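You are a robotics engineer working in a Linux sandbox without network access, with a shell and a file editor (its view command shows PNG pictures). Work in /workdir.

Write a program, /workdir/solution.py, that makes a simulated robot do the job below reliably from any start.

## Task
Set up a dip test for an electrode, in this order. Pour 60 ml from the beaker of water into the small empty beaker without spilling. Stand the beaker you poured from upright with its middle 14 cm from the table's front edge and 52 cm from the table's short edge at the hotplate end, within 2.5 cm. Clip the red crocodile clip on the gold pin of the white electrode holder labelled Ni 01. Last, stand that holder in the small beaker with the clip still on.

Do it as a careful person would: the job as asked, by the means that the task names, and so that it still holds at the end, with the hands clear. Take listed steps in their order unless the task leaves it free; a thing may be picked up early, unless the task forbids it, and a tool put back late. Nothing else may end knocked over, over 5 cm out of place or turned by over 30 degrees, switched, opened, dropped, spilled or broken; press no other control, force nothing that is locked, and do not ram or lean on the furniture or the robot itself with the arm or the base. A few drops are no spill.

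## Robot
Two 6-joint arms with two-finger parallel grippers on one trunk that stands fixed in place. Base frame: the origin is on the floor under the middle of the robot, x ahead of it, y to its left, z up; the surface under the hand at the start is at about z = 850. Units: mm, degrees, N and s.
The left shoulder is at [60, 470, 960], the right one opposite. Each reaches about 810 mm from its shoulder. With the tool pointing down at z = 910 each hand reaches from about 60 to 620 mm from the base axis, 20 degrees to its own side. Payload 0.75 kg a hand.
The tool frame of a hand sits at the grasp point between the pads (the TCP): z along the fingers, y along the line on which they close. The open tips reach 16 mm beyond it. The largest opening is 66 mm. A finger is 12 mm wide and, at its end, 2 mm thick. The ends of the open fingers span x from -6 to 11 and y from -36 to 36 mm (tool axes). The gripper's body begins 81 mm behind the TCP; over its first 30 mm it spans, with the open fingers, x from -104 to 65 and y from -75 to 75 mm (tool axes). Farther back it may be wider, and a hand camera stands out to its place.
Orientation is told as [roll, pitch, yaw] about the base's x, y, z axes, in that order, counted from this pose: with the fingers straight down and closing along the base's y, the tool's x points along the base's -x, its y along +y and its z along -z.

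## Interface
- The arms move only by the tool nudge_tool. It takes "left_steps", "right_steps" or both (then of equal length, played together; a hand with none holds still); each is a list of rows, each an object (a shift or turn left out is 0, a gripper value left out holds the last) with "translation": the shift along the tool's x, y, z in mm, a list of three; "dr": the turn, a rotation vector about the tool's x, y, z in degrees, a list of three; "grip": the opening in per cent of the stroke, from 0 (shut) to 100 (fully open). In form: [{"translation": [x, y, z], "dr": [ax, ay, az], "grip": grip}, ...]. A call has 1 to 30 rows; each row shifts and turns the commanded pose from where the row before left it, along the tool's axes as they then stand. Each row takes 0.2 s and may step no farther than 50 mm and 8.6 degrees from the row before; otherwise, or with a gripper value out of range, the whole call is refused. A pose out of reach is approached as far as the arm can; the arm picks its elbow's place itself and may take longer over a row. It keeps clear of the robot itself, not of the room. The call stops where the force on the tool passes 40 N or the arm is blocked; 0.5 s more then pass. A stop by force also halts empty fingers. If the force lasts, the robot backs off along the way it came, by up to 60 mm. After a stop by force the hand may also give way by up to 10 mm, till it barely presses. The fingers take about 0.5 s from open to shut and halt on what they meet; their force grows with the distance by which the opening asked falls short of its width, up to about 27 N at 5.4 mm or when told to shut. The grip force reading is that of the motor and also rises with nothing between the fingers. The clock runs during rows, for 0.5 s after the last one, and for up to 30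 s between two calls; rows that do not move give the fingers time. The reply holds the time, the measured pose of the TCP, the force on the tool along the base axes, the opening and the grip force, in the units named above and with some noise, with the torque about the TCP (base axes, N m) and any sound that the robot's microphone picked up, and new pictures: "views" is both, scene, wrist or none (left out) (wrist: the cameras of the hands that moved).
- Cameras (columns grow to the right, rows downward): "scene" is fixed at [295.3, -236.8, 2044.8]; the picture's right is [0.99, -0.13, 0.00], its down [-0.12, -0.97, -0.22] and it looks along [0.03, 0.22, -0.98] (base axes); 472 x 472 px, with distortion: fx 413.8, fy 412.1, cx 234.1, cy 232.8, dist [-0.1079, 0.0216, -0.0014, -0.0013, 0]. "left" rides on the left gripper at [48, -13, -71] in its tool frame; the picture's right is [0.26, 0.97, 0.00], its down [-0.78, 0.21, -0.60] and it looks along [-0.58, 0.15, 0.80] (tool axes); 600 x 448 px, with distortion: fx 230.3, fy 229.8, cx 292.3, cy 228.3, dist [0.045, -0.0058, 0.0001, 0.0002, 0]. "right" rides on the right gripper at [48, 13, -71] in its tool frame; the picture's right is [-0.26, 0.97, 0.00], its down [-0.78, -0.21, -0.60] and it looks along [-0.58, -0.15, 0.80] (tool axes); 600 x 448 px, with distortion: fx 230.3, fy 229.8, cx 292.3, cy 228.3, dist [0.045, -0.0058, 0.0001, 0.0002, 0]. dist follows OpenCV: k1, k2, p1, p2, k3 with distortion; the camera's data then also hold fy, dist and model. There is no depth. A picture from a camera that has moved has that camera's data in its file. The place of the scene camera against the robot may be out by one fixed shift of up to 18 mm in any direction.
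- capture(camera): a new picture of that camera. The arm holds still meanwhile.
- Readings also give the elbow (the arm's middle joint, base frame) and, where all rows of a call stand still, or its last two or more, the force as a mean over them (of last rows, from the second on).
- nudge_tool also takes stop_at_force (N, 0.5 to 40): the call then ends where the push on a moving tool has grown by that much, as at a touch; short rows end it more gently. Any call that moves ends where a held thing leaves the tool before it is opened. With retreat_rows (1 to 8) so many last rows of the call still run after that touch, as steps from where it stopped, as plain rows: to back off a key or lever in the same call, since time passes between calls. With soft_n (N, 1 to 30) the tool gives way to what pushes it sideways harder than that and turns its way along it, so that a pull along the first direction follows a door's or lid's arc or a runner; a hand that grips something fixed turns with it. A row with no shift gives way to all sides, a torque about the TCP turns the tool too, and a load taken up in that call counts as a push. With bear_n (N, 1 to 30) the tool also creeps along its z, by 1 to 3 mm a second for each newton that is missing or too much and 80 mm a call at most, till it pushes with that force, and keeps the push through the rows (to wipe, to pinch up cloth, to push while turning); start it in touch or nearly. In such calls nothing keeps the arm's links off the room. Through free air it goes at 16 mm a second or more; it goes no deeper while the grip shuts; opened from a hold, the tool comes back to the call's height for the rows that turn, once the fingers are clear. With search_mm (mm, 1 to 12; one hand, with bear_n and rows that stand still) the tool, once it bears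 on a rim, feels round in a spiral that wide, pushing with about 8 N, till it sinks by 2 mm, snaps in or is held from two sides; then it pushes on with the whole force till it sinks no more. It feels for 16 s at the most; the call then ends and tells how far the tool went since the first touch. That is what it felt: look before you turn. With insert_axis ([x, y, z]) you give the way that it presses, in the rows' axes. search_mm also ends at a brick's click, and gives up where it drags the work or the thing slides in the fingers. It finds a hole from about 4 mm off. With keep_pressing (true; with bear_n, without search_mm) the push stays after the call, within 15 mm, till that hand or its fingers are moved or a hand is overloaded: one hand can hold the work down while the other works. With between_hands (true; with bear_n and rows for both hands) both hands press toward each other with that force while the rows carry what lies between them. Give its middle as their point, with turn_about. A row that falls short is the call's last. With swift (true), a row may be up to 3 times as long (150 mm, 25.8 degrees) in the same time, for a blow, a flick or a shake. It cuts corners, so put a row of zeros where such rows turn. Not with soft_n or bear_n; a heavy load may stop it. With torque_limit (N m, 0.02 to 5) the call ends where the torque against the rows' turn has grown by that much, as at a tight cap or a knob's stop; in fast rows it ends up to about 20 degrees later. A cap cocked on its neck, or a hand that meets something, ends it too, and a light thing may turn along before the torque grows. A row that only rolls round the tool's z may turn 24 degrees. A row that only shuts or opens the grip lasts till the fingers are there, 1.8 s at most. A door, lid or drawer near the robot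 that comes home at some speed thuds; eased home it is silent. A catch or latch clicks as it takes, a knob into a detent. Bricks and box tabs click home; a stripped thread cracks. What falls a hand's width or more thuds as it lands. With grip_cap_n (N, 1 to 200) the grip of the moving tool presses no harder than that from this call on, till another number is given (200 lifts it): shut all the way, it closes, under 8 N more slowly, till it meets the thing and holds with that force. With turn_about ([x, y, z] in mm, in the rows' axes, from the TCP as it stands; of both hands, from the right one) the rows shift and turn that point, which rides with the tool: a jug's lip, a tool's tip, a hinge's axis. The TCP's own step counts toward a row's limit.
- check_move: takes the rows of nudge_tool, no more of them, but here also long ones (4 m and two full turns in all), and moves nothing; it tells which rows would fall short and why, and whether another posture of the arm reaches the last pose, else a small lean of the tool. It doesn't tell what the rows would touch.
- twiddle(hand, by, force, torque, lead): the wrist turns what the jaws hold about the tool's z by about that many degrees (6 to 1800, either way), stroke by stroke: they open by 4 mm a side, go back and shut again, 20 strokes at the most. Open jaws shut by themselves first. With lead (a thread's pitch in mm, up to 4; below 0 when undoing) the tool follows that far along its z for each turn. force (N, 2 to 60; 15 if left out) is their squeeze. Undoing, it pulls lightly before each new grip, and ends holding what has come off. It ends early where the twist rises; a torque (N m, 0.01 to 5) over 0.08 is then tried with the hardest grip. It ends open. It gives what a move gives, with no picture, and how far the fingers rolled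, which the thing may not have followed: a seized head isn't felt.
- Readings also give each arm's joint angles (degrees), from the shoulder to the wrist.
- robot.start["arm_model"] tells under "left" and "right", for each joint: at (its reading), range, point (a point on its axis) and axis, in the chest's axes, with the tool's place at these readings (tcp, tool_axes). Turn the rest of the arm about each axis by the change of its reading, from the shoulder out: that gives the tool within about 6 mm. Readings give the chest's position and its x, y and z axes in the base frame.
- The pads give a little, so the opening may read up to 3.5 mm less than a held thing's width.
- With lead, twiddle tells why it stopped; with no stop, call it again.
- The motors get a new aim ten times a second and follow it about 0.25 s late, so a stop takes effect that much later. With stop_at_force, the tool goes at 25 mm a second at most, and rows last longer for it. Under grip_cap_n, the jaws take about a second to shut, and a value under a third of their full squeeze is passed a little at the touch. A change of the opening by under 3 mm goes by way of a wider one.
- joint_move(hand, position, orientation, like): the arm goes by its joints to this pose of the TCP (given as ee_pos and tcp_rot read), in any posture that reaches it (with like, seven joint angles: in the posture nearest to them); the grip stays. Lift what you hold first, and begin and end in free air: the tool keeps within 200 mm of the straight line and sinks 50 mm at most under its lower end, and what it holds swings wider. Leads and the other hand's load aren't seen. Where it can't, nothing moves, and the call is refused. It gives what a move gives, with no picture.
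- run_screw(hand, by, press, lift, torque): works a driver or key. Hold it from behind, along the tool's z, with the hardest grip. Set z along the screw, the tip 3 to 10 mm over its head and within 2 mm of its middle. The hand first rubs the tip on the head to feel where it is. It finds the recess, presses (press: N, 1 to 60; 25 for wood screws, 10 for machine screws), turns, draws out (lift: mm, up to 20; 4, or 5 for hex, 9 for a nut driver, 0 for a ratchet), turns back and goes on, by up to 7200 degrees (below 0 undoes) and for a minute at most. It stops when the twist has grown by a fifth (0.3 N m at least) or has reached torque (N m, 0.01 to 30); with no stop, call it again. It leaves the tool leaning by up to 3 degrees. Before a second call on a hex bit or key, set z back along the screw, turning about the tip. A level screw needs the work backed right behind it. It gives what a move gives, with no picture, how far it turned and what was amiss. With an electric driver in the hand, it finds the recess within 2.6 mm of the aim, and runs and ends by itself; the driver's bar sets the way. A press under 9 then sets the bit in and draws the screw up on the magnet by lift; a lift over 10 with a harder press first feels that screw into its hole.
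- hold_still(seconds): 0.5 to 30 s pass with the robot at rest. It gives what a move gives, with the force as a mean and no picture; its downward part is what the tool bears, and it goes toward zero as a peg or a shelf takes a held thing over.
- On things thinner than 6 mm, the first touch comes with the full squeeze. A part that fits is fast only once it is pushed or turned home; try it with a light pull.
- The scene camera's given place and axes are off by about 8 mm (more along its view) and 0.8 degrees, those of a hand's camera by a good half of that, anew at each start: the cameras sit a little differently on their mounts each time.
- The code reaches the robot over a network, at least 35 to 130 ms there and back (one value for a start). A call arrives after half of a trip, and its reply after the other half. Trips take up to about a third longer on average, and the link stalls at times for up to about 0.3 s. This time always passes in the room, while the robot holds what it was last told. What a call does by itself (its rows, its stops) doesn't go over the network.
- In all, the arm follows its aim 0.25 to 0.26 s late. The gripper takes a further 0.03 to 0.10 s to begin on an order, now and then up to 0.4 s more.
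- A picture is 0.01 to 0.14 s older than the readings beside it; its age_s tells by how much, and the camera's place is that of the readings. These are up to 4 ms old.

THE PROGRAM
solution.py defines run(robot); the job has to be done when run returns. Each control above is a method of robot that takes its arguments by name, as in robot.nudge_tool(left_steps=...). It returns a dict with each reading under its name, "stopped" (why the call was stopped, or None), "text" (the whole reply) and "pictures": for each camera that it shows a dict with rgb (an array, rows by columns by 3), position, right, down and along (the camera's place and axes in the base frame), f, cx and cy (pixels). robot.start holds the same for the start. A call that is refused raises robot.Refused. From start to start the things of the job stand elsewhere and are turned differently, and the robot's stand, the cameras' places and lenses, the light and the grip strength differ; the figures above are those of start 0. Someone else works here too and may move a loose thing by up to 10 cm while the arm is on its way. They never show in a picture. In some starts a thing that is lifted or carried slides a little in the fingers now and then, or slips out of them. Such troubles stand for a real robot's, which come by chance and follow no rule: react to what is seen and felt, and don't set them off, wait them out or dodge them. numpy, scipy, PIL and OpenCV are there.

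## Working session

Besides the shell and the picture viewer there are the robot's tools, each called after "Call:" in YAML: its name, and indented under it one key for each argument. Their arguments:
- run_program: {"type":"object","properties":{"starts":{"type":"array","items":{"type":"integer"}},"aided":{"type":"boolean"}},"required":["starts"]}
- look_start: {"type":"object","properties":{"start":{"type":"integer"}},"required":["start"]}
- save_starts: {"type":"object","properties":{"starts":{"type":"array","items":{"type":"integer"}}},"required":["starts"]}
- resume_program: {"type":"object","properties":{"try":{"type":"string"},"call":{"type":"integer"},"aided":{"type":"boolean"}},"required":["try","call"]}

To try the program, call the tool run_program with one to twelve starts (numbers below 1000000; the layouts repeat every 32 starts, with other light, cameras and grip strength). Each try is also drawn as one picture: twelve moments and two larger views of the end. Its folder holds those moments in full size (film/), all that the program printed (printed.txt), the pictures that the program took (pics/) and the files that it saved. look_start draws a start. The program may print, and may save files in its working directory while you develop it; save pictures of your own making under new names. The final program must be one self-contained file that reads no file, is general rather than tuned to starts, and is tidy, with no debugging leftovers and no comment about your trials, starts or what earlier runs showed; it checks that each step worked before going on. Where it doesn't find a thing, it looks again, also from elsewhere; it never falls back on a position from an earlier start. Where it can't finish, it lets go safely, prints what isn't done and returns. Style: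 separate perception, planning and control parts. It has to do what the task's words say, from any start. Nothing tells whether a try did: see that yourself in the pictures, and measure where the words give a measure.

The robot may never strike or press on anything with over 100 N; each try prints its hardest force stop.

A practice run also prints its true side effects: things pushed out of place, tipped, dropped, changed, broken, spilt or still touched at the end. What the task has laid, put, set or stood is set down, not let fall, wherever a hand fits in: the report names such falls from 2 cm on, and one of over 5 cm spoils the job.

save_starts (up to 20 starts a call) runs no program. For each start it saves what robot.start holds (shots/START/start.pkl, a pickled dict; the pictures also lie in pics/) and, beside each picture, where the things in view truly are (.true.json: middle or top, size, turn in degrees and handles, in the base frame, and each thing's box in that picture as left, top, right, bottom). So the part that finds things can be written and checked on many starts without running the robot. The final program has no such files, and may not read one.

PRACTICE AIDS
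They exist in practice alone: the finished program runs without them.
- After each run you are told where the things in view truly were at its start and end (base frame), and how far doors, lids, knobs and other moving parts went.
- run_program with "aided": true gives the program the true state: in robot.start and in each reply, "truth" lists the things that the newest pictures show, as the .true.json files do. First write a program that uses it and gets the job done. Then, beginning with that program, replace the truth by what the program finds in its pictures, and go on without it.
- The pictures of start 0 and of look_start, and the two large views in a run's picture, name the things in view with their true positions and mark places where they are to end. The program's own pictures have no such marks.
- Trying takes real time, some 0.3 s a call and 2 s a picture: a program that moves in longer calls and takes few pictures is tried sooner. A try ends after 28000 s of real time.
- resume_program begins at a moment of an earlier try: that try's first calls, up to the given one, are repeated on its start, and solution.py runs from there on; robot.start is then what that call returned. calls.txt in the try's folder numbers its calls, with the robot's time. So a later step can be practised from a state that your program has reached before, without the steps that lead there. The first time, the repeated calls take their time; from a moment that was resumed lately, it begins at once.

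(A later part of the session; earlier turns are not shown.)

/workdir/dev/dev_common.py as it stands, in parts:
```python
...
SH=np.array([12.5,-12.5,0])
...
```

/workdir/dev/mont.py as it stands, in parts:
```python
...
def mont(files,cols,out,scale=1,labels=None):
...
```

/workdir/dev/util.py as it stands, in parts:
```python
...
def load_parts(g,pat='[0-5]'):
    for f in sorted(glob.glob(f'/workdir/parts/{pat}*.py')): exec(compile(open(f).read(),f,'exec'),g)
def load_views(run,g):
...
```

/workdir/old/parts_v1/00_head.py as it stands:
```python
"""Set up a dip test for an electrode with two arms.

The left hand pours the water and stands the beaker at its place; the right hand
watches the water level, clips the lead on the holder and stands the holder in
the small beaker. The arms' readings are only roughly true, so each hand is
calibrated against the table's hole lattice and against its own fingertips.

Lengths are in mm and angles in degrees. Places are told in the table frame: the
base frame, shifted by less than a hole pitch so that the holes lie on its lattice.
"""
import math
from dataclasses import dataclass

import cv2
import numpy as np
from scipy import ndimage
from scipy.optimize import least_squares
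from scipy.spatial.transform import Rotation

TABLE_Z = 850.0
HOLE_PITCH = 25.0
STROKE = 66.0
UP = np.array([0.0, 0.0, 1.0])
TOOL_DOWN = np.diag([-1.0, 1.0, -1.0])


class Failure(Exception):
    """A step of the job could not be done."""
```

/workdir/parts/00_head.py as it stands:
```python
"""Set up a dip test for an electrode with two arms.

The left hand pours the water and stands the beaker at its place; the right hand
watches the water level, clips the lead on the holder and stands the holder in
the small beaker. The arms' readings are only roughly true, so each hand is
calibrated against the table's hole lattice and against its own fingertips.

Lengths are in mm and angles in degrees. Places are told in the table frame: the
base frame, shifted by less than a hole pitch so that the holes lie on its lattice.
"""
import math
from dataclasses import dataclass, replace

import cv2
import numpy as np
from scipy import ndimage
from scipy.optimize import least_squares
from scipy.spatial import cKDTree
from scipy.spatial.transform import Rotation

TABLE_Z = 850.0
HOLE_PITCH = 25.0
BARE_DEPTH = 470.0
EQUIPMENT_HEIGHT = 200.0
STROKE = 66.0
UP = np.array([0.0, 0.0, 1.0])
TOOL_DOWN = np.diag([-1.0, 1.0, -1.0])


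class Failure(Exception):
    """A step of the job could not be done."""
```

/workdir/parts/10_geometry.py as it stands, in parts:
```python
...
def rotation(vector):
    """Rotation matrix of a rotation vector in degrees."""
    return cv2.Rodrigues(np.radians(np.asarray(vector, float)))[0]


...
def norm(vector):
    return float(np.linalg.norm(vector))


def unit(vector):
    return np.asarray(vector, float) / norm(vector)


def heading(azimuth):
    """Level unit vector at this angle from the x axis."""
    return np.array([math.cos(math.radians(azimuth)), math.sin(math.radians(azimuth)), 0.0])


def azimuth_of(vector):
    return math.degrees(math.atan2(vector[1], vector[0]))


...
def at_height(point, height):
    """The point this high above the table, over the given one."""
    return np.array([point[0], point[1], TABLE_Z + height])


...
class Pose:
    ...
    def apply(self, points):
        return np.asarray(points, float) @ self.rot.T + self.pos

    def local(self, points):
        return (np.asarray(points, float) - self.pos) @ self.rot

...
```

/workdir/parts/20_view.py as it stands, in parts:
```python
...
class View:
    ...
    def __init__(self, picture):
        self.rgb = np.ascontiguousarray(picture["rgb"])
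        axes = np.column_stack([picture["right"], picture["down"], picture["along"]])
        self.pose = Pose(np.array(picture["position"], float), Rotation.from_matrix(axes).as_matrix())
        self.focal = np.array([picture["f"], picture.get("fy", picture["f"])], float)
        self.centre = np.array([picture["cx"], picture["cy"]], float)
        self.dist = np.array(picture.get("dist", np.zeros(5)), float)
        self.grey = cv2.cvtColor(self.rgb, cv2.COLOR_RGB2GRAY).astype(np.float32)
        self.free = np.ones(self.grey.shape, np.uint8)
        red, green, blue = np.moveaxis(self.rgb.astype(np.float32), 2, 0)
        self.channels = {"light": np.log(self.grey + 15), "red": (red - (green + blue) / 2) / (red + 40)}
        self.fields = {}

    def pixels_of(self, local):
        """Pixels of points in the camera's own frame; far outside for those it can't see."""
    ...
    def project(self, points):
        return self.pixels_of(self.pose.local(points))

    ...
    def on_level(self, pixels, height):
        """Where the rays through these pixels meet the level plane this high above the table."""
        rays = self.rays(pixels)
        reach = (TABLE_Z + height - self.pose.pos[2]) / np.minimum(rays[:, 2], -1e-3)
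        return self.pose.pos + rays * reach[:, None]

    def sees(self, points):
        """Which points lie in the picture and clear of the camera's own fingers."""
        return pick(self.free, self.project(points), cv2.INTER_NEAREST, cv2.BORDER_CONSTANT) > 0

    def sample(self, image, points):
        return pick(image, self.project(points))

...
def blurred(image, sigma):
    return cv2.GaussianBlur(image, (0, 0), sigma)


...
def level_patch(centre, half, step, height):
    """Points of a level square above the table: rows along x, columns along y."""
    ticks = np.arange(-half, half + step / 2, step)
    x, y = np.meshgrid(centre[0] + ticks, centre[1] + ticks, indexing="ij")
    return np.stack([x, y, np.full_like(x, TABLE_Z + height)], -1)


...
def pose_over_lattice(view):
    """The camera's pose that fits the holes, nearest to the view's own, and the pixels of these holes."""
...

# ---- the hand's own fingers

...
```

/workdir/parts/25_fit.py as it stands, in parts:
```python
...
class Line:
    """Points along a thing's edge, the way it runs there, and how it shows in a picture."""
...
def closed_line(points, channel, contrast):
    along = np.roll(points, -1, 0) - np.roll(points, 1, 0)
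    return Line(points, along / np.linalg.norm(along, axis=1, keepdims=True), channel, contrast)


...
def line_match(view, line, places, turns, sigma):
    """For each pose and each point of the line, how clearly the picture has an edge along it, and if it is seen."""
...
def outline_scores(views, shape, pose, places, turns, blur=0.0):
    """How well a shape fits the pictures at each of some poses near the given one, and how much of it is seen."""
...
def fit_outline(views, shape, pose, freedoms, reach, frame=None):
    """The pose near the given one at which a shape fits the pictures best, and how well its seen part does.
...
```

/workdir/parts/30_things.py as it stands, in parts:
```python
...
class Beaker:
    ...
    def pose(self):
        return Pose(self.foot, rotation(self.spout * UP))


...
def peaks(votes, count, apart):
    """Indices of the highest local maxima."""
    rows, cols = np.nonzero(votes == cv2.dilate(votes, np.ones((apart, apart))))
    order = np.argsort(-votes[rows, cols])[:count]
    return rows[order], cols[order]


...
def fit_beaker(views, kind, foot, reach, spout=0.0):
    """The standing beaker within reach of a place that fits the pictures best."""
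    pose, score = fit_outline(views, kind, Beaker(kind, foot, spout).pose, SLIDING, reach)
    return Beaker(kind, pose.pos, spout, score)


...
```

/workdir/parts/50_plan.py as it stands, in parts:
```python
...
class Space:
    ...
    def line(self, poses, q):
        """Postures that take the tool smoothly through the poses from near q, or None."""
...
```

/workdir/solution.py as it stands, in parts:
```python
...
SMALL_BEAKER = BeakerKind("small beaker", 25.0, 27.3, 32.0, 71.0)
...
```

View /workdir/view/a.png

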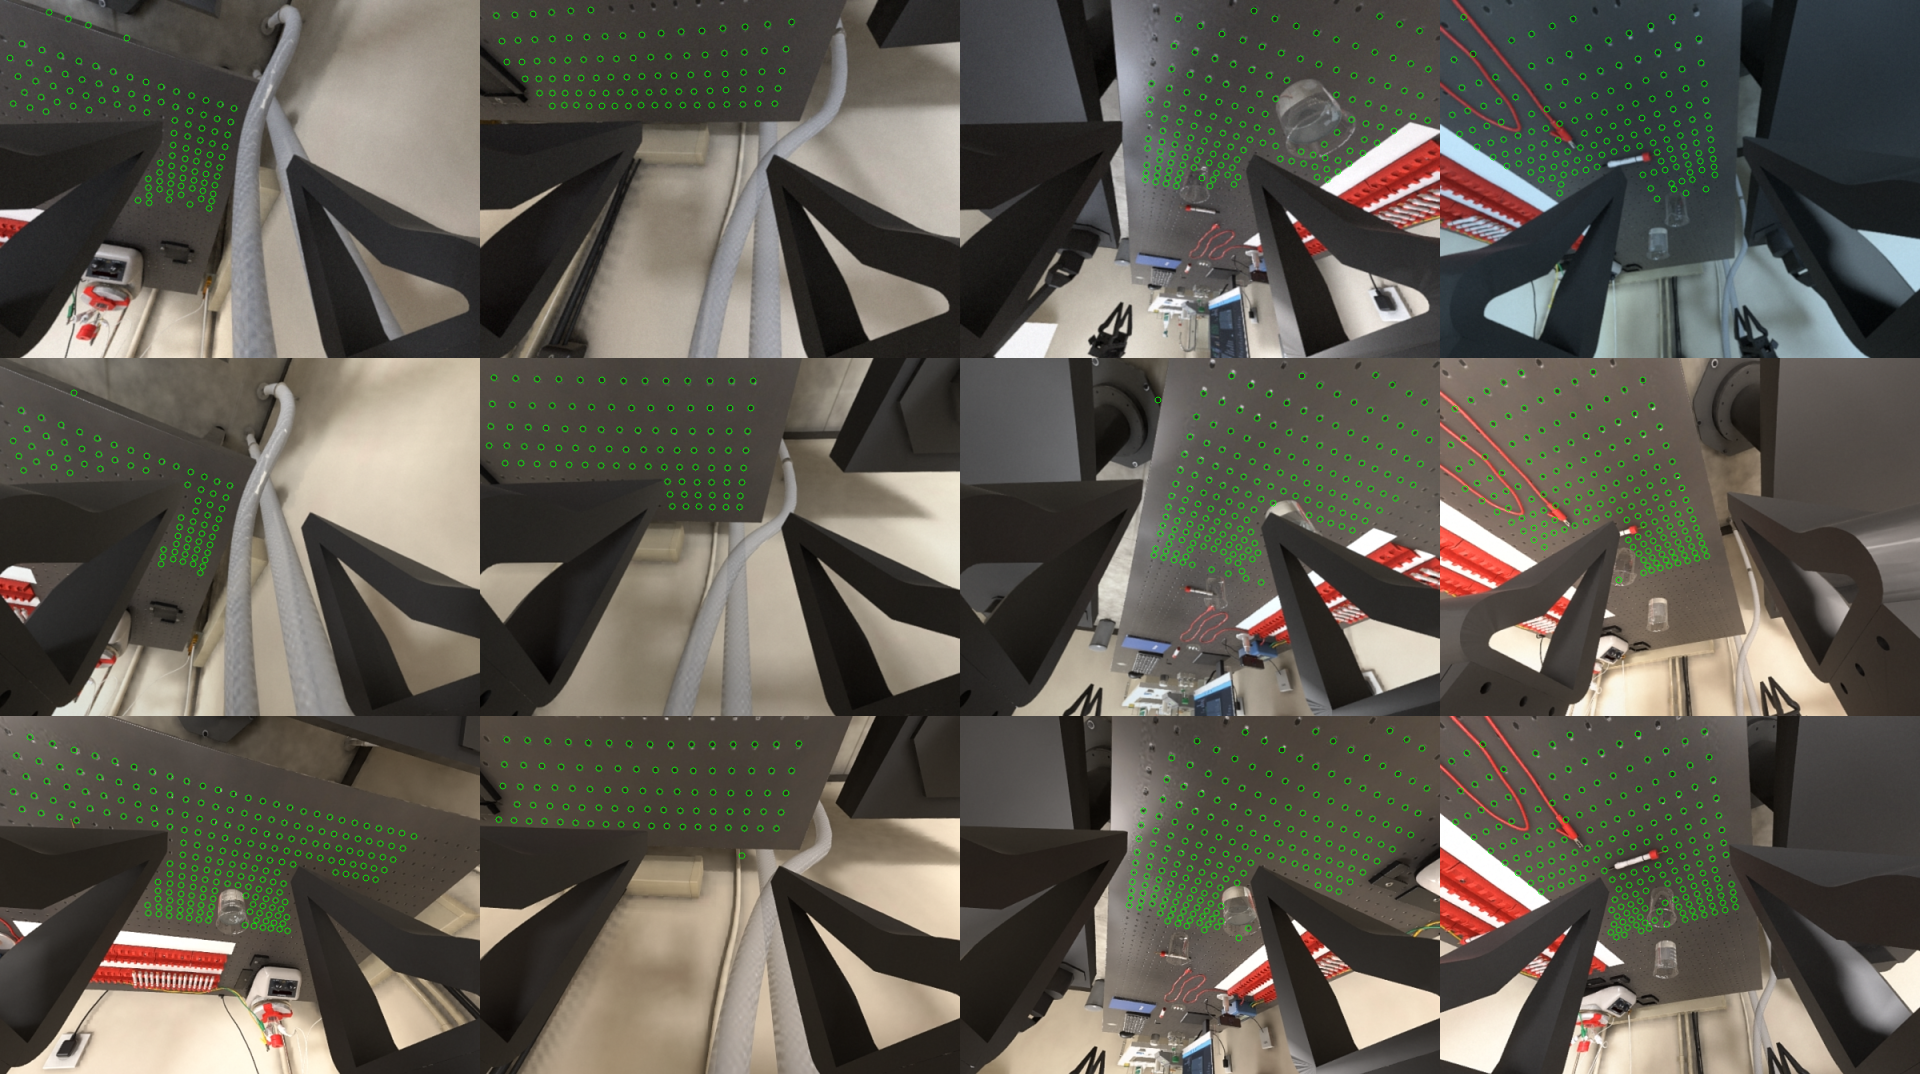

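```bash
cd /workdir && python - <<'E'
s=open('parts/20_view.py').read()
s=s.replace('''# ---- the hand's own fingers''','''def table_edge(views, outward):
    """How far along a level direction the table ends: at the first clear line beyond its last holes."""
    holes = [view.on_level(view.holes, 0) for view in views if len(view.holes)]
    holes = np.vstack([spots[cKDTree(spots).query(spots, k=3)[0][:, 2] < 1.15 * HOLE_PITCH] for spots in holes])
    rows, counts = np.unique(np.round(holes @ outward / HOLE_PITCH), return_counts=True)
    last = rows[counts >= 3].max() * HOLE_PITCH
    along = np.cross(UP, outward)
    span = holes[holes @ outward > last - 2.5 * HOLE_PITCH] @ along
    offsets = last + np.arange(10.0, 80.0)
    strip = offsets[:, None, None] * outward + np.arange(span.min(), span.max(), 3.0)[:, None] * along + TABLE_Z * UP
    steps = seen = 0
    for view in views:
        light = blurred(view.channels["light"], 0.7)
        step = abs(view.sample(light, strip + 1.5 * outward) - view.sample(light, strip - 1.5 * outward))
        near = np.linalg.norm(strip - view.pose.pos, axis=-1) < 2 * (view.pose.pos[2] - TABLE_Z)
        clear = near & view.sees(strip + 3 * outward) & view.sees(strip - 3 * outward)
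        steps, seen = steps + (clear * step / (step + 0.1)).sum(1), seen + clear.sum(1)
    clearness = steps / (seen + 5)
    lines = (clearness == ndimage.maximum_filter1d(clearness, 7)) & (clearness > max(0.25, 0.6 * clearness.max()))
    return float(offsets[lines][0]) if lines.any() else None


# ---- the hand's own fingers''')
s=s.replace("        self.fields = {}\n","        self.fields = {}\n        self.holes = np.empty((0, 2))\n")
open('parts/20_view.py','w').write(s)
E
cat > parts/35_small.py <<'E'


# ---- the electrode holder and the clip

def rod(start, end, radius, end_radius=None):
    """Points on the two ends of a round rod."""
    start, end = [np.array(point if np.ndim(point) else [point, 0, 0], float) for point in (start, end)]
    across = np.array([np.cross(UP, unit(end - start)), UP])
    ring = np.array([heading(angle)[:2] for angle in range(0, 360, 15)]) @ across
    return np.vstack([start + radius * ring, end + (end_radius or radius) * ring])


def block(xs, ys, zs):
    return np.array([[x, y, z] for x in xs for y in ys for z in zs], float)


@dataclass
class Solid:
    """An opaque thing's convex parts, each with the channel and contrast of its outline. x runs along it."""

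    name: str
    parts: list
    red_spot: float
    resting_height: float
    rolls: tuple

    def surface(self):
        return np.vstack([np.vstack([points, (points + points[::-1]) / 2]) for points, _, _ in self.parts])

    def lines(self, eye):
        ahead = unit(-eye)
        aside = unit(np.cross(ahead, [0.6, 0.8, 0.01]))
        axes = np.array([aside, np.cross(ahead, aside)])

        def flat(points):
            return (points - eye) @ axes.T / ((points - eye) @ ahead)[:, None]

        hulls = [ConvexHull(flat(points)) for points, _, _ in self.parts]
        lines = []
        for (points, channel, contrast), hull in zip(self.parts, hulls):
            corners = points[np.append(hull.vertices, hull.vertices[0])]
            sides = np.diff(corners, axis=0)
            lengths = np.linalg.norm(sides, axis=1)
            places = np.interp(np.arange(0.7, lengths.sum(), 1.5), np.cumsum([0, *lengths]), np.arange(len(corners)))
            side = places.astype(int)
            samples = corners[side] + (places - side)[:, None] * sides[side]
            free = np.ones(len(samples), bool)
            for (_, other_channel, _), other in zip(self.parts, hulls):
                if other is not hull and (channel != "red" or other_channel == "red"):
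                    free &= (flat(samples) @ other.equations[:, :2].T + other.equations[:, 2]).max(1) > 0.4 / norm(eye)
            if free.any():
                lines.append(Line(samples[free], (sides / lengths[:, None])[side[free]], channel, contrast))
        return lines


PIN_TIP, PLATE_TIP, CLIPPED = -26.5, 91.5, -14.5
HOLDER = Solid("electrode holder", [(rod(-6.5, 6.5, 7.5), "red", 0.08),
                                    (rod(6.5, 78.5, 5.0), "light", 0.25),
                                    (rod(PIN_TIP, -6.5, 1.0), "light", 0.15)], 0.0, 7.5, (0,))
CLIP = Solid("red clip", [(rod(-39, -16, 5.5), "red", 0.08),
                          (rod(-52, -39, 3.6), "red", 0.08),
                          (rod([-18, -4, 0], [-37, -16, 0], 2.0), "red", 0.08),
                          (block((-16, 0), (-3.25, 3.25), (-2.5, 2.5)), "light", 0.2)], -27.0, 5.5, (0, 90, 180))
LYING = np.array([[1, 0, 0, 0, 0, 0], [0, 1, 0, 0, 0, 0], [0, 0, 0, 0, 0, 1.5]])


def fit_lying(views, solid, pose, reach):
    """The pose of a thing that lies near the given one, and how well it fits."""
    return fit_outline(views, solid, pose, LYING, reach, Pose(pose.apply([solid.red_spot, 0, 0]), np.eye(3)))


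def lying_candidates(views, solid, centre, half):
    """Poses in a square of the table where the pictures may show this thing, the likeliest first."""
    patch = level_patch(centre, half, 1.0, solid.resting_height)
    seen = [view.sees(patch) / ((patch - view.pose.pos) ** 2).sum(-1) for view in views]
    red = sum(weight * np.clip(view.sample(view.channels["red"], patch), 0, 0.5) for view, weight in zip(views, seen))
    red = blurred(red / (sum(seen) + 1e-7), 4.0)
    found = []
    for spot in patch[peaks(red, 4, 15)]:
        poses = [Pose(spot - solid.red_spot * heading(angle), rotation(angle * UP) @ rotation([roll, 0, 0]))
                 for roll in solid.rolls for angle in range(0, 360, 10)]
        scores = [outline_scores(views, solid, pose, pose.pos[None], pose.rot[None], 2.0)[0][0] for pose in poses]
        found += [fit_lying(views, solid, poses[index], 5.0) for index in np.argsort(scores)[-2:]]
    return sorted(found, key=lambda fit: -fit[1])
E
sed -i 's/from scipy.spatial import cKDTree/from scipy.spatial import ConvexHull, cKDTree/' parts/00_head.py
cat >> dev/util.py <<'E'
def overlay(v,shape,pose,half=40,scale=4,centre=None,im=None,gain=1):
    c=v.project(pose.pos if centre is None else centre)
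    M=np.array([[scale,0,scale*(half-c[0])],[0,scale,scale*(half-c[1])]],float)
    im=cv2.warpAffine(np.clip(v.rgb[:,:,::-1]*float(gain),0,255).astype(np.uint8),M,(int(2*half*scale),)*2,flags=cv2.INTER_CUBIC)
    for sh,po in (zip(shape,pose if isinstance(pose,list) else [pose]) if isinstance(shape,list) else [(shape,pose)]):
      for l in sh.lines(po.local(v.pose.pos)):
        for p in v.project(po.apply(l.points)): cv2.circle(im,tuple(np.round(M@[*p,1]).astype(int)),1,(0,255,0),-1)
    return im
E
cat > dev/t9.py <<'E'
import sys; sys.path.insert(0,'dev')
from util import *; from mont import mont
load_parts(globals(),'[0-3]'); SH=np.array([12.5,-11.8,0])
ims=[]
for run in sorted(glob.glob('runs/01[67]*')):
    V=load_views(run[5:],globals())
    for v in V[:6]: v.holes=pose_over_lattice(v)[1]
    f=-table_edge(V[:6],-heading(0)); e=table_edge(V[:6],heading(90))
    print(run,f,e)
    for i,n,k,off in ((14,'electrode holder',HOLDER,[-32.5,0,0]),(15,'red crocodile clip',CLIP,[-5.5,26,0])):
        c=np.array(V[i].d['truth'][n]['centre'])+SH+off; t0=time.time()
        C=lying_candidates(V[8:13],k,[f+215,-150],215); t1=time.time()
        p,s=fit_lying([V[i]],k,C[0][0],4)
        print('   ',n[0],'%.1fs'%(t1-t0),(C[0][0].pos-c)[:2],np.array([x[1] for x in C]),(p.pos-c)[:2],'%.1f %.2f'%(azimuth_of(p.rot[:,0]),s),p.rot[2,2])
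        if len(ims)<8: ims.append(overlay(V[i],k,p,*((110,2.2,p.apply([30,0,0])) if k is HOLDER else (55,4.4,p.apply([-25,0,0])))))
mont(ims,4,'view/a.png')
E
python dev/t9.py
```

```text
runs/016_start2 253.0 687.0
    e 2.6s [-0.88 -0.33] [0.4  0.4  0.19 0.18 0.11 0.08 0.08 0.07] [-0.08 -0.51] 0.4 0.44 0.9999999999999998
    r 3.6s [ 0.24 -0.09] [0.31 0.31 0.16 0.16 0.16 0.15 0.13 0.12] [-0.08 -0.38] 89.6 0.42 0.9999999999999998
runs/016_start6 303.0 636.0
    e 2.4s [-0.91 -0.08] [0.4  0.4  0.19 0.19 0.09 0.08 0.08 0.05] [-0.52 -0.57] 0.5 0.40 0.9999999999999997
    r 3.6s [0.3  0.03] [0.27 0.27 0.15 0.12 0.11 0.11 0.09 0.08] [-0.42 -0.18] 90.1 0.38 0.9999999999999996
runs/017_start1 303.0 686.0
    e 2.4s [-0.63 -0.32] [0.39 0.39 0.17 0.16 0.13 0.11 0.09 0.09] [-0.23 -0.82] 0.6 0.38 1.0
    r 3.6s [0.55 0.17] [0.27 0.22 0.16 0.15 0.15 0.15 0.15 0.13] [-0.61 -0.22] 90.1 0.38 0.9999999999999998
runs/017_start10 303.0 686.0
    e 2.4s [-0.63 -0.32] [0.41 0.41 0.17 0.16 0.12 0.12 0.1  0.08] [-0.03 -0.72] 0.5 0.40 0.9999999999999999
    r 3.5s [ 0.55 -0.08] [0.28 0.23 0.17 0.16 0.15 0.15 0.15 0.12] [-0.47 -0.17] 90.3 0.40 0.9999999999999997
runs/017_start14 203.0 686.0
    e 2.4s [-0.63 -0.32] [0.42 0.42 0.18 0.18 0.13 0.13 0.07 0.07] [ 0.27 -0.51] 0.2 0.44 0.9999999999999999
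    r 3.5s [0.15 0.15] [0.3  0.25 0.13 0.13 0.13 0.13 0.13 0.12] [-0.13 -0.04] 89.5 0.40 0.9999999999999998
runs/017_start20 303.0 687.0
    e 2.4s [-0.88 -0.57] [0.38 0.38 0.15 0.15 0.11 0.11 0.09 0.06] [-0.78 -0.77] 0.6 0.37 0.9999999999999998
    r 3.5s [ 0.17 -0.09] [0.25 0.21 0.16 0.15 0.15 0.15 0.14 0.11] [-0.55 -0.17] 90.3 0.37 0.9999999999999997
runs/017_start23 253.0 637.0
    e 2.3s [-0.83 -0.32] [0.42 0.42 0.17 0.16 0.12 0.11 0.11 0.1 ] [ 0.27 -0.52] 0.3 0.43 0.9999999999999996
    r 3.4s [ 0.19 -0.05] [0.29 0.24 0.17 0.17 0.15 0.12 0.11 0.11] [-0.15 -0.24] 89.4 0.41 0.9999999999999999
runs/017_start26 253.0 736.0
    e 2.3s [-0.9 -0.2] [0.4  0.4  0.15 0.14 0.09 0.08 0.07 0.07] [-0.1 -0.7] 0.4 0.40 0.9999999999999998
    r 3.4s [0.58 0.41] [0.25 0.22 0.13 0.13 0.13 0.12 0.11 0.1 ] [-0.52 -0.38] 90.0 0.38 0.9999999999999999
runs/017_start28 253.0 736.0
    e 2.3s [-0.75 -0.2 ] [0.41 0.41 0.17 0.17 0.12 0.12 0.07 0.06] [-0.45 -0.7 ] 0.5 0.40 1.0
    r 3.3s [ 0.09 -0.1 ] [0.28 0.24 0.16 0.15 0.14 0.14 0.11 0.11] [-0.42 -0.5 ] 89.7 0.40 0.9999999999999997
runs/017_start3 203.0 687.0
    e 2.3s [-0.88 -0.2 ] [0.41 0.41 0.17 0.17 0.11 0.11 0.07 0.07] [ 0.02 -0.39] 0.3 0.42 0.9999999999999998
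    r 3.4s [-0.11  0.19] [0.28 0.28 0.14 0.13 0.13 0.13 0.12 0.1 ] [-0.25  0.09] 89.7 0.36 0.9999999999999999
runs/017_start31 203.0 739.0
    e 2.3s [-0.78 -0.32] [0.42 0.42 0.18 0.18 0.08 0.07 0.07 0.07] [-0.08 -0.62] 0.4 0.41 0.9999999999999997
    r 3.3s [0.28 0.15] [0.29 0.25 0.13 0.13 0.13 0.13 0.13 0.13] [-0.18 -0.54] 89.6 0.39 0.9999999999999997
runs/017_start4 253.0 736.0
    e 2.3s [-0.75 -0.08] [0.4  0.4  0.16 0.16 0.1  0.1  0.08 0.08] [-0.25 -0.67] 0.6 0.40 0.9999999999999999
    r 3.3s [0.4  0.03] [0.26 0.22 0.15 0.14 0.13 0.13 0.11 0.11] [-0.5  -0.26] 89.9 0.38 0.9999999999999998
runs/017_start5 253.0 636.0
    e 2.3s [-0.71 -0.45] [0.43 0.43 0.17 0.17 0.13 0.13 0.12 0.12] [ 0.39 -0.54] 0.5 0.43 0.9999999999999997
    r 3.4s [ 0.02 -0.18] [0.3  0.25 0.17 0.17 0.15 0.12 0.11 0.11] [-0.16 -0.18] 89.6 0.42 0.9999999999999999
runs/017_start8 203.0 687.0
    e 2.3s [-0.63 -0.2 ] [0.41 0.41 0.17 0.17 0.12 0.12 0.07 0.07] [-0.13 -0.7 ] 0.5 0.41 0.9999999999999999
    r 3.3s [0.28 0.03] [0.29 0.29 0.14 0.14 0.14 0.13 0.13 0.12] [-0.28 -0.37] 89.6 0.40 0.9999999999999998
```

View /workdir/view/a.png

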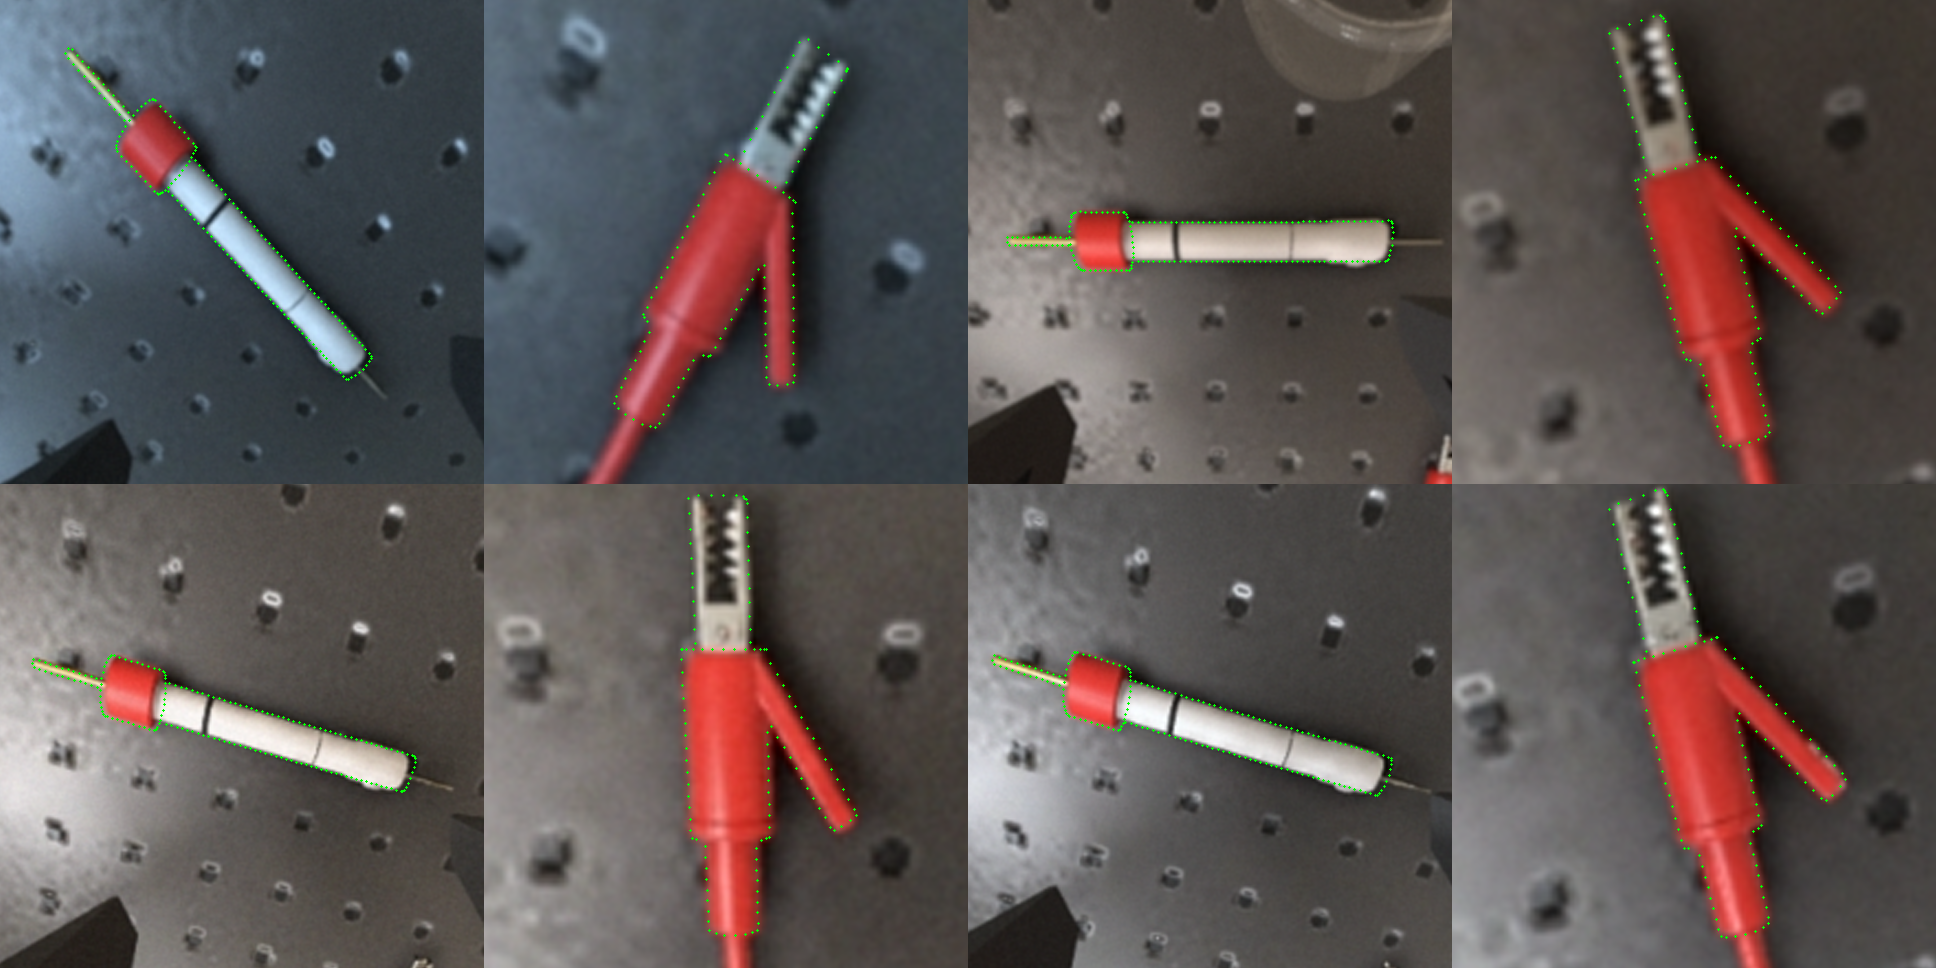

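```bash
cd /workdir && cat > dev/t11.py <<'E'
import sys; sys.path.insert(0,'dev')
from util import *; from mont import mont
load_parts(globals(),'[0-3]'); SH=np.array([12.5,-11.8,0])
ims=[];lab=[]
for run in ['009_start0','010_start0']+['011_start%d'%i for i in (0,1,7,21,30)]:
    V=load_views(run,globals()); print(run,[(i,v.tag) for i,v in enumerate(V)][8:])
    for v in V:
        if v.tag.startswith('after') or v.tag.startswith('lev'):
            s=v.d.get('small'); 
            if s is None: continue
            b=fit_beaker([v],SMALL_BEAKER,at_height(s,0),4); d=v.pose.pos-at_height(s,35)
            px=230/norm(d); h=int(55*px)
            ims.append(cv2.rotate(cv2.resize(overlay(v,[],[],h,4,at_height(s,38),gain=1.5),(470,470)),cv2.ROTATE_180)); lab.append('%s %s d%d el%d'%(run,v.tag,norm(d),np.degrees(np.arcsin(d[2]/norm(d)))))
mont(ims,4,'view/a.png',1,lab)
E
python dev/t11.py
```

```text
009_start0 [(8, 'pre'), (9, 'at'), (10, 'gripped'), (11, 'lifted'), (12, 'watch'), (13, 'pour20'), (14, 'Lpour20'), (15, 'pour30'), (16, 'Lpour30'), (17, 'pour35'), (18, 'Lpour35'), (19, 'pour39'), (20, 'Lpour39'), (21, 'pour43'), (22, 'Lpour43'), (23, 'pour47'), (24, 'Lpour47'), (25, 'pour51'), (26, 'Lpour51'), (27, 'pour55'), (28, 'Lpour55'), (29, 'pour58'), (30, 'Lpour58'), (31, 'after'), (32, 'above goal'), (33, 'released'), (34, 'back'), (35, 'after -125 110 70'), (36, 'after -125 90 120'), (37, 'after -125 70 150'), (38, 'after -90 110 75'), (39, 'after -160 110 75')]
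010_start0 [(8, 'pre'), (9, 'at'), (10, 'gripped'), (11, 'lifted'), (12, 'watch'), (13, 'pour30'), (14, 'held30'), (15, 'Lpour30'), (16, 'pour36'), (17, 'held36'), (18, 'Lpour36'), (19, 'pour40'), (20, 'held40'), (21, 'Lpour40'), (22, 'pour44'), (23, 'held44'), (24, 'Lpour44'), (25, 'pour48'), (26, 'held48'), (27, 'Lpour48'), (28, 'pour52'), (29, 'held52'), (30, 'Lpour52'), (31, 'pour55'), (32, 'held55'), (33, 'Lpour55'), (34, 'pour57'), (35, 'held57'), (36, 'Lpour57'), (37, 'after'), (38, 'above goal'), (39, 'released'), (40, 'back'), (41, 'after -125 100 130'), (42, 'after -125 150 60'), (43, 'after -90 130 160'), (44, 'after -160 130 160')]
011_start0 [(8, 'gripped'), (9, 'lifted'), (10, 'watch'), (11, 'L30'), (12, 'pour30'), (13, 'pour56'), (14, 'held0'), (15, 'held1'), (16, 'L56'), (17, 'after')]
011_start1 [(8, 'gripped'), (9, 'lifted'), (10, 'watch'), (11, 'L30'), (12, 'pour30'), (13, 'pour56'), (14, 'held0'), (15, 'held1'), (16, 'L56'), (17, 'after')]
011_start7 [(8, 'gripped'), (9, 'lifted'), (10, 'watch'), (11, 'L30'), (12, 'pour30'), (13, 'pour56'), (14, 'held0'), (15, 'held1'), (16, 'L56'), (17, 'after')]
011_start21 [(8, 'gripped'), (9, 'lifted'), (10, 'watch')]
011_start30 [(8, 'gripped'), (9, 'lifted'), (10, 'watch'), (11, 'L30'), (12, 'pour30')]
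```

View /workdir/view/a.png

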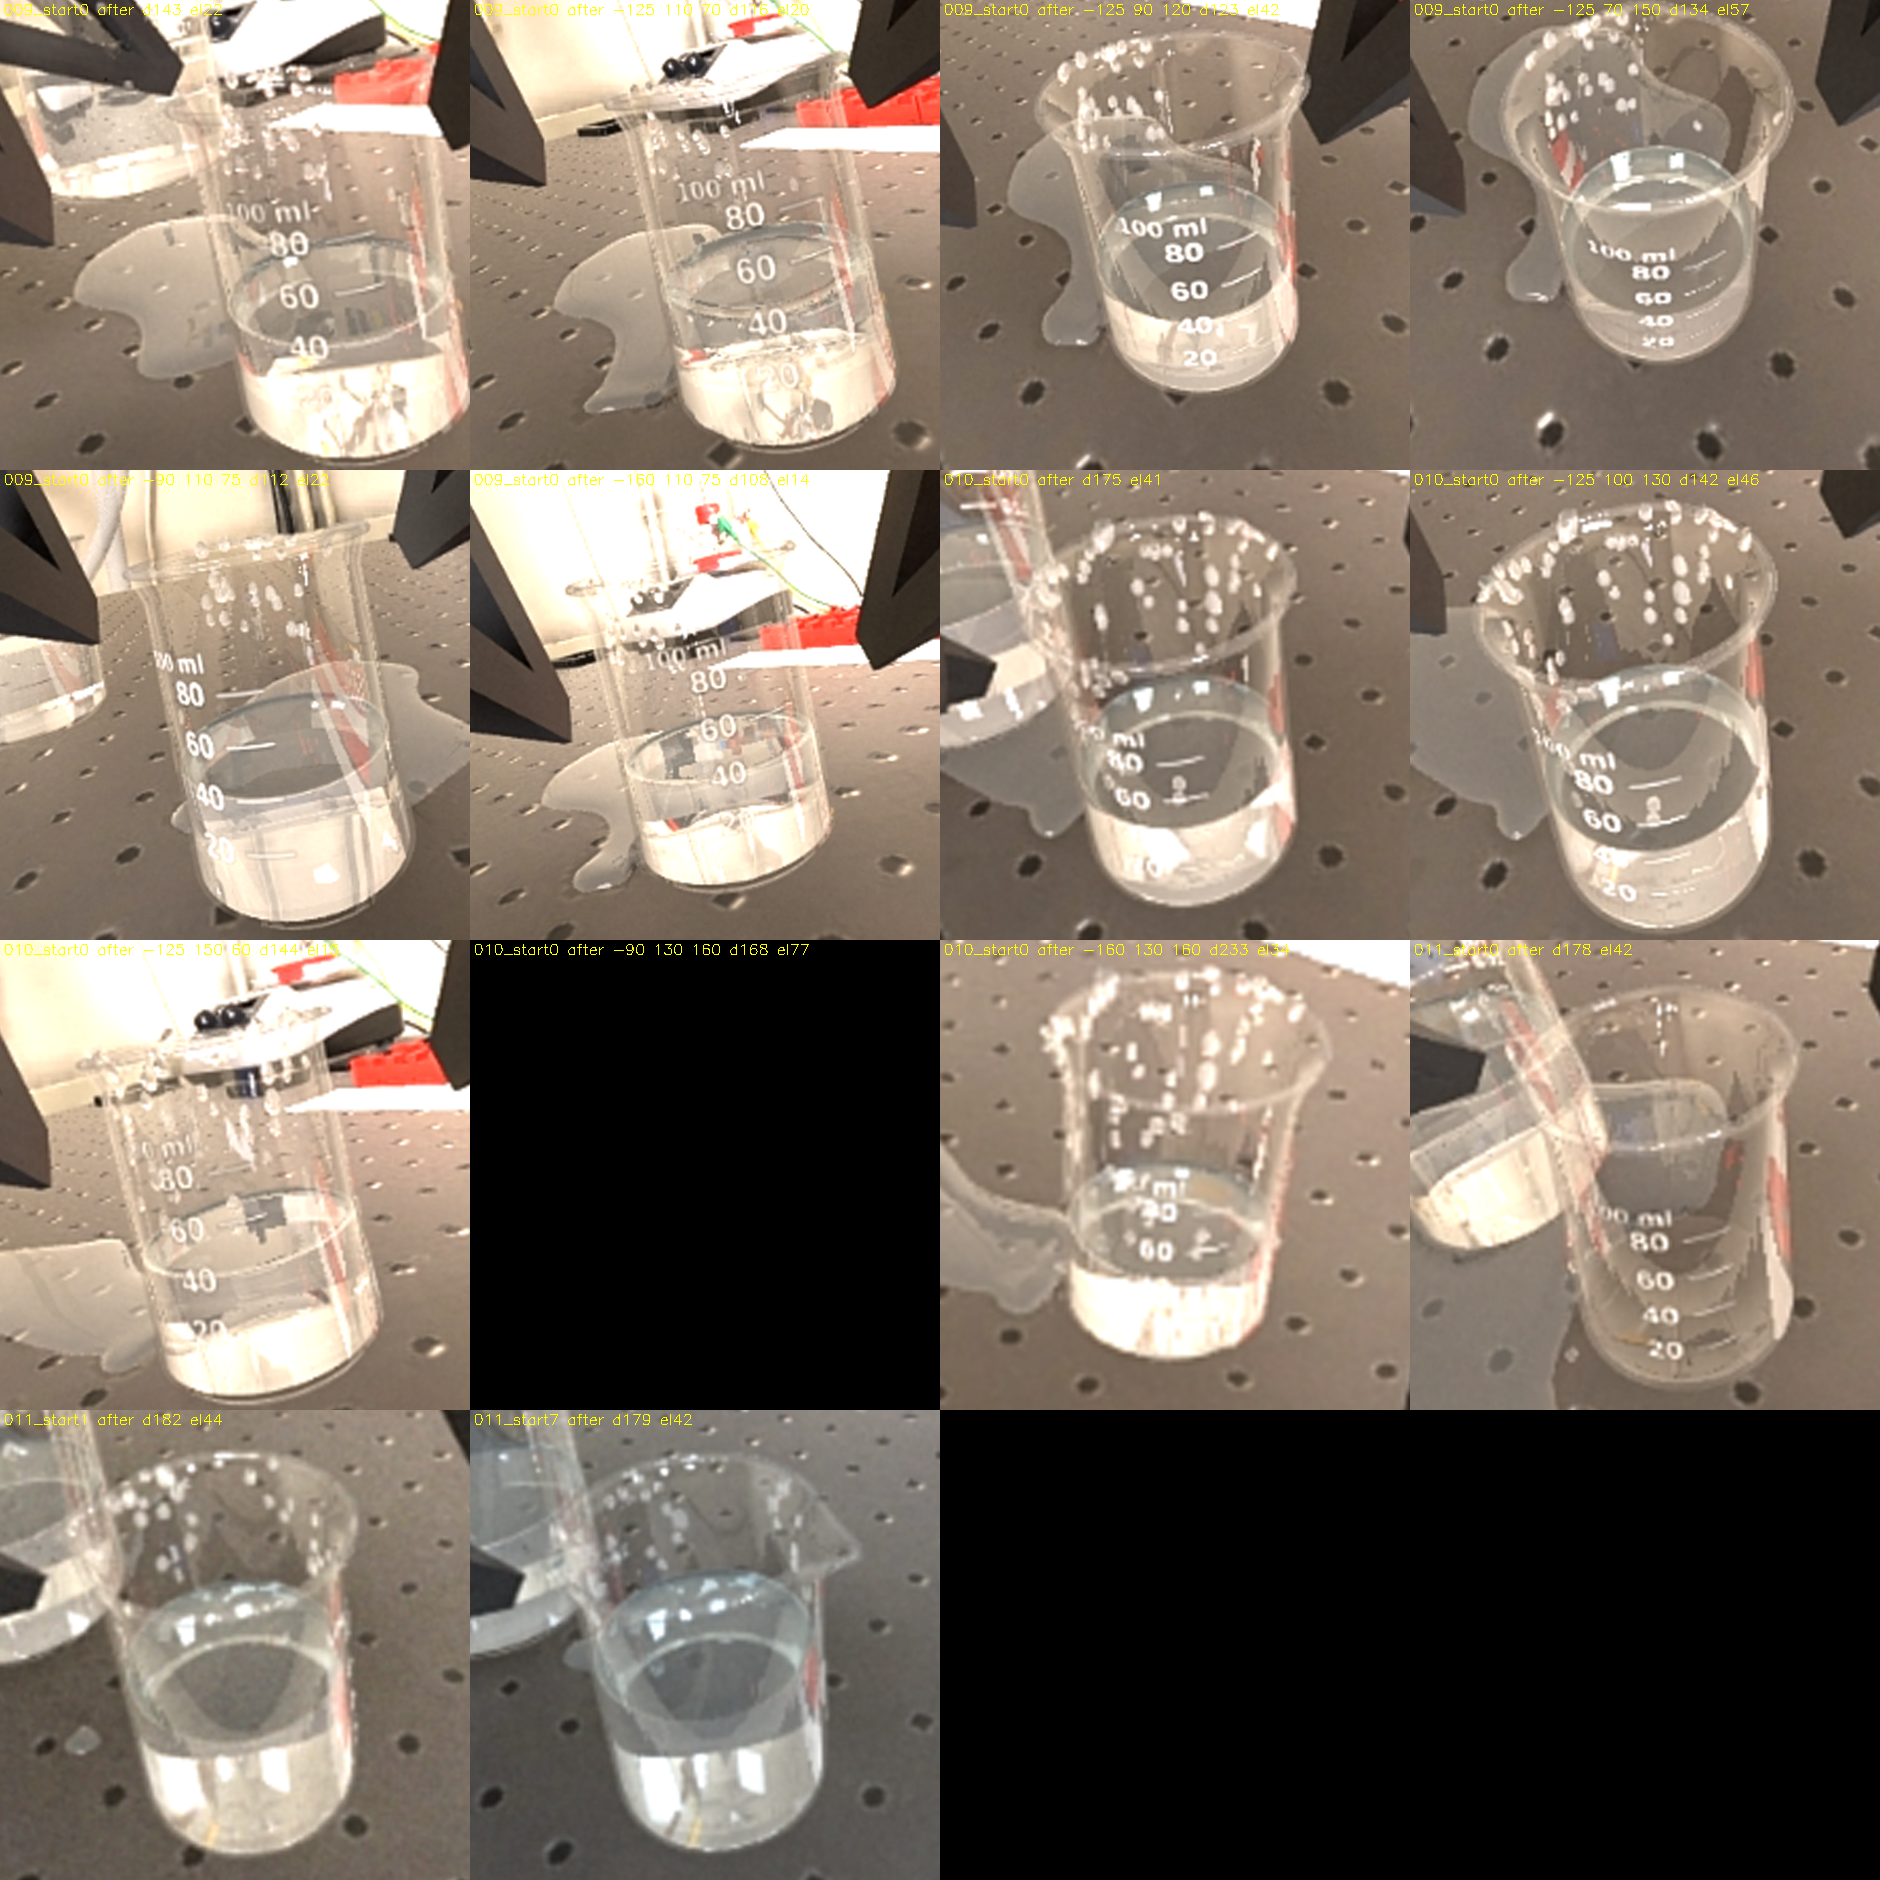

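```bash
cd /workdir && cat > dev/t11.py <<'E'
import sys; sys.path.insert(0,'dev')
from util import *; from mont import mont
load_parts(globals(),'[0-3]'); SH=np.array([12.5,-11.8,0])
ims=[];lab=[]
for run,ids in (('009_start0',[35,36,37,38,39]),('010_start0',[41,42]),('011_start1',[17]),('011_start7',[17])):
    V=load_views(run,globals())
    for i in ids:
        v=V[i]; s=at_height(v.d['small'],0); b=fit_beaker([v],SMALL_BEAKER,s,3); print(run,i,v.anchored,b.foot-s,b.score)
        s=b.foot
        az=azimuth_of(v.pose.pos-s)+np.arange(-75,75,.5); h=np.arange(72,-2,-1/6.)
        P=s+25*np.array([heading(a) for a in az])+h[:,None,None]*UP
        im=v.sample(v.rgb[:,:,::-1].copy(),P).copy(); im=np.clip(im*1.4,0,255).astype(np.uint8)
        for t in range(0,71,5): cv2.putText(im,'-%d'%t,(0,(72-t)*6+4),0,.4,(0,255,255)); cv2.line(im,(145,(72-t)*6),(155,(72-t)*6),(0,255,255))
        hs=np.arange(5,60,.25); out=[]
        for sel in (slice(0,15),slice(21,None)):
            pass
        ring=SMALL_BEAKER.ring(23.3,0,72); line=closed_line(ring,'light',.05); R=rotation(azimuth_of(v.pose.pos-s)*UP)
        m,seen=line_match(v,line,s+hs[:,None]*UP,np.tile(R,(len(hs),1,1)),.5)
        near=ring[:,0]>8; far=ring[:,0]<-8
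        pl=np.zeros((len(h),80,3),np.uint8)
        for sel,col in ((near,(0,255,0)),(far,(255,128,0))):
            p=m[:,sel].mean(1); cv2.polylines(pl,[np.c_[10+p*90,(72-hs)*6].astype(np.int32)],False,col); out.append(hs[p.argmax()])
        print('   ',out,hs[m.mean(1).argmax()],m.mean(1).max())
        ims.append(np.hstack([im,pl])); lab.append(f'{run} {i}')
mont(ims,5,'view/a.png',1,lab)
E
python dev/t11.py
```

```text
009_start0 35 True [-1.03 -2.44  0.  ] 0.1736825559810137
    [np.float64(27.0), np.float64(28.5)] 59.75 0.10981428935844853
009_start0 36 True [3.84 3.47 0.  ] 0.0892879555338765
    [np.float64(11.5), np.float64(20.0)] 19.5 0.1593096734954594
009_start0 37 True [1.88 2.34 0.  ] 0.08200690602153646
    [np.float64(21.0), np.float64(37.0)] 23.25 0.22387288201583536
009_start0 38 True [-1.41  3.66  0.  ] 0.10638645412851654
    [np.float64(46.75), np.float64(30.75)] 9.5 0.07449055828729612
009_start0 39 True [-1.88  1.59  0.  ] 0.07213115658154116
    [np.float64(9.75), np.float64(28.0)] 59.5 0.18793920728123162
010_start0 41 True [1.69 1.5  0.  ] 0.3473409080350006
    [np.float64(22.75), np.float64(10.25)] 23.75 0.3169332904301338
010_start0 42 True [3.38 3.19 0.  ] 0.23436433652869001
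    [np.float64(23.5), np.float64(59.75)] 23.5 0.1947112562470196
011_start1 17 True [1.41 1.31 0.  ] 0.2934730012919371
    [np.float64(33.75), np.float64(14.25)] 34.25 0.25232672355588
011_start7 17 True [1.59 1.41 0.  ] 0.2377355215264068
    [np.float64(38.0), np.float64(16.5)] 38.0 0.24465873075070052
```

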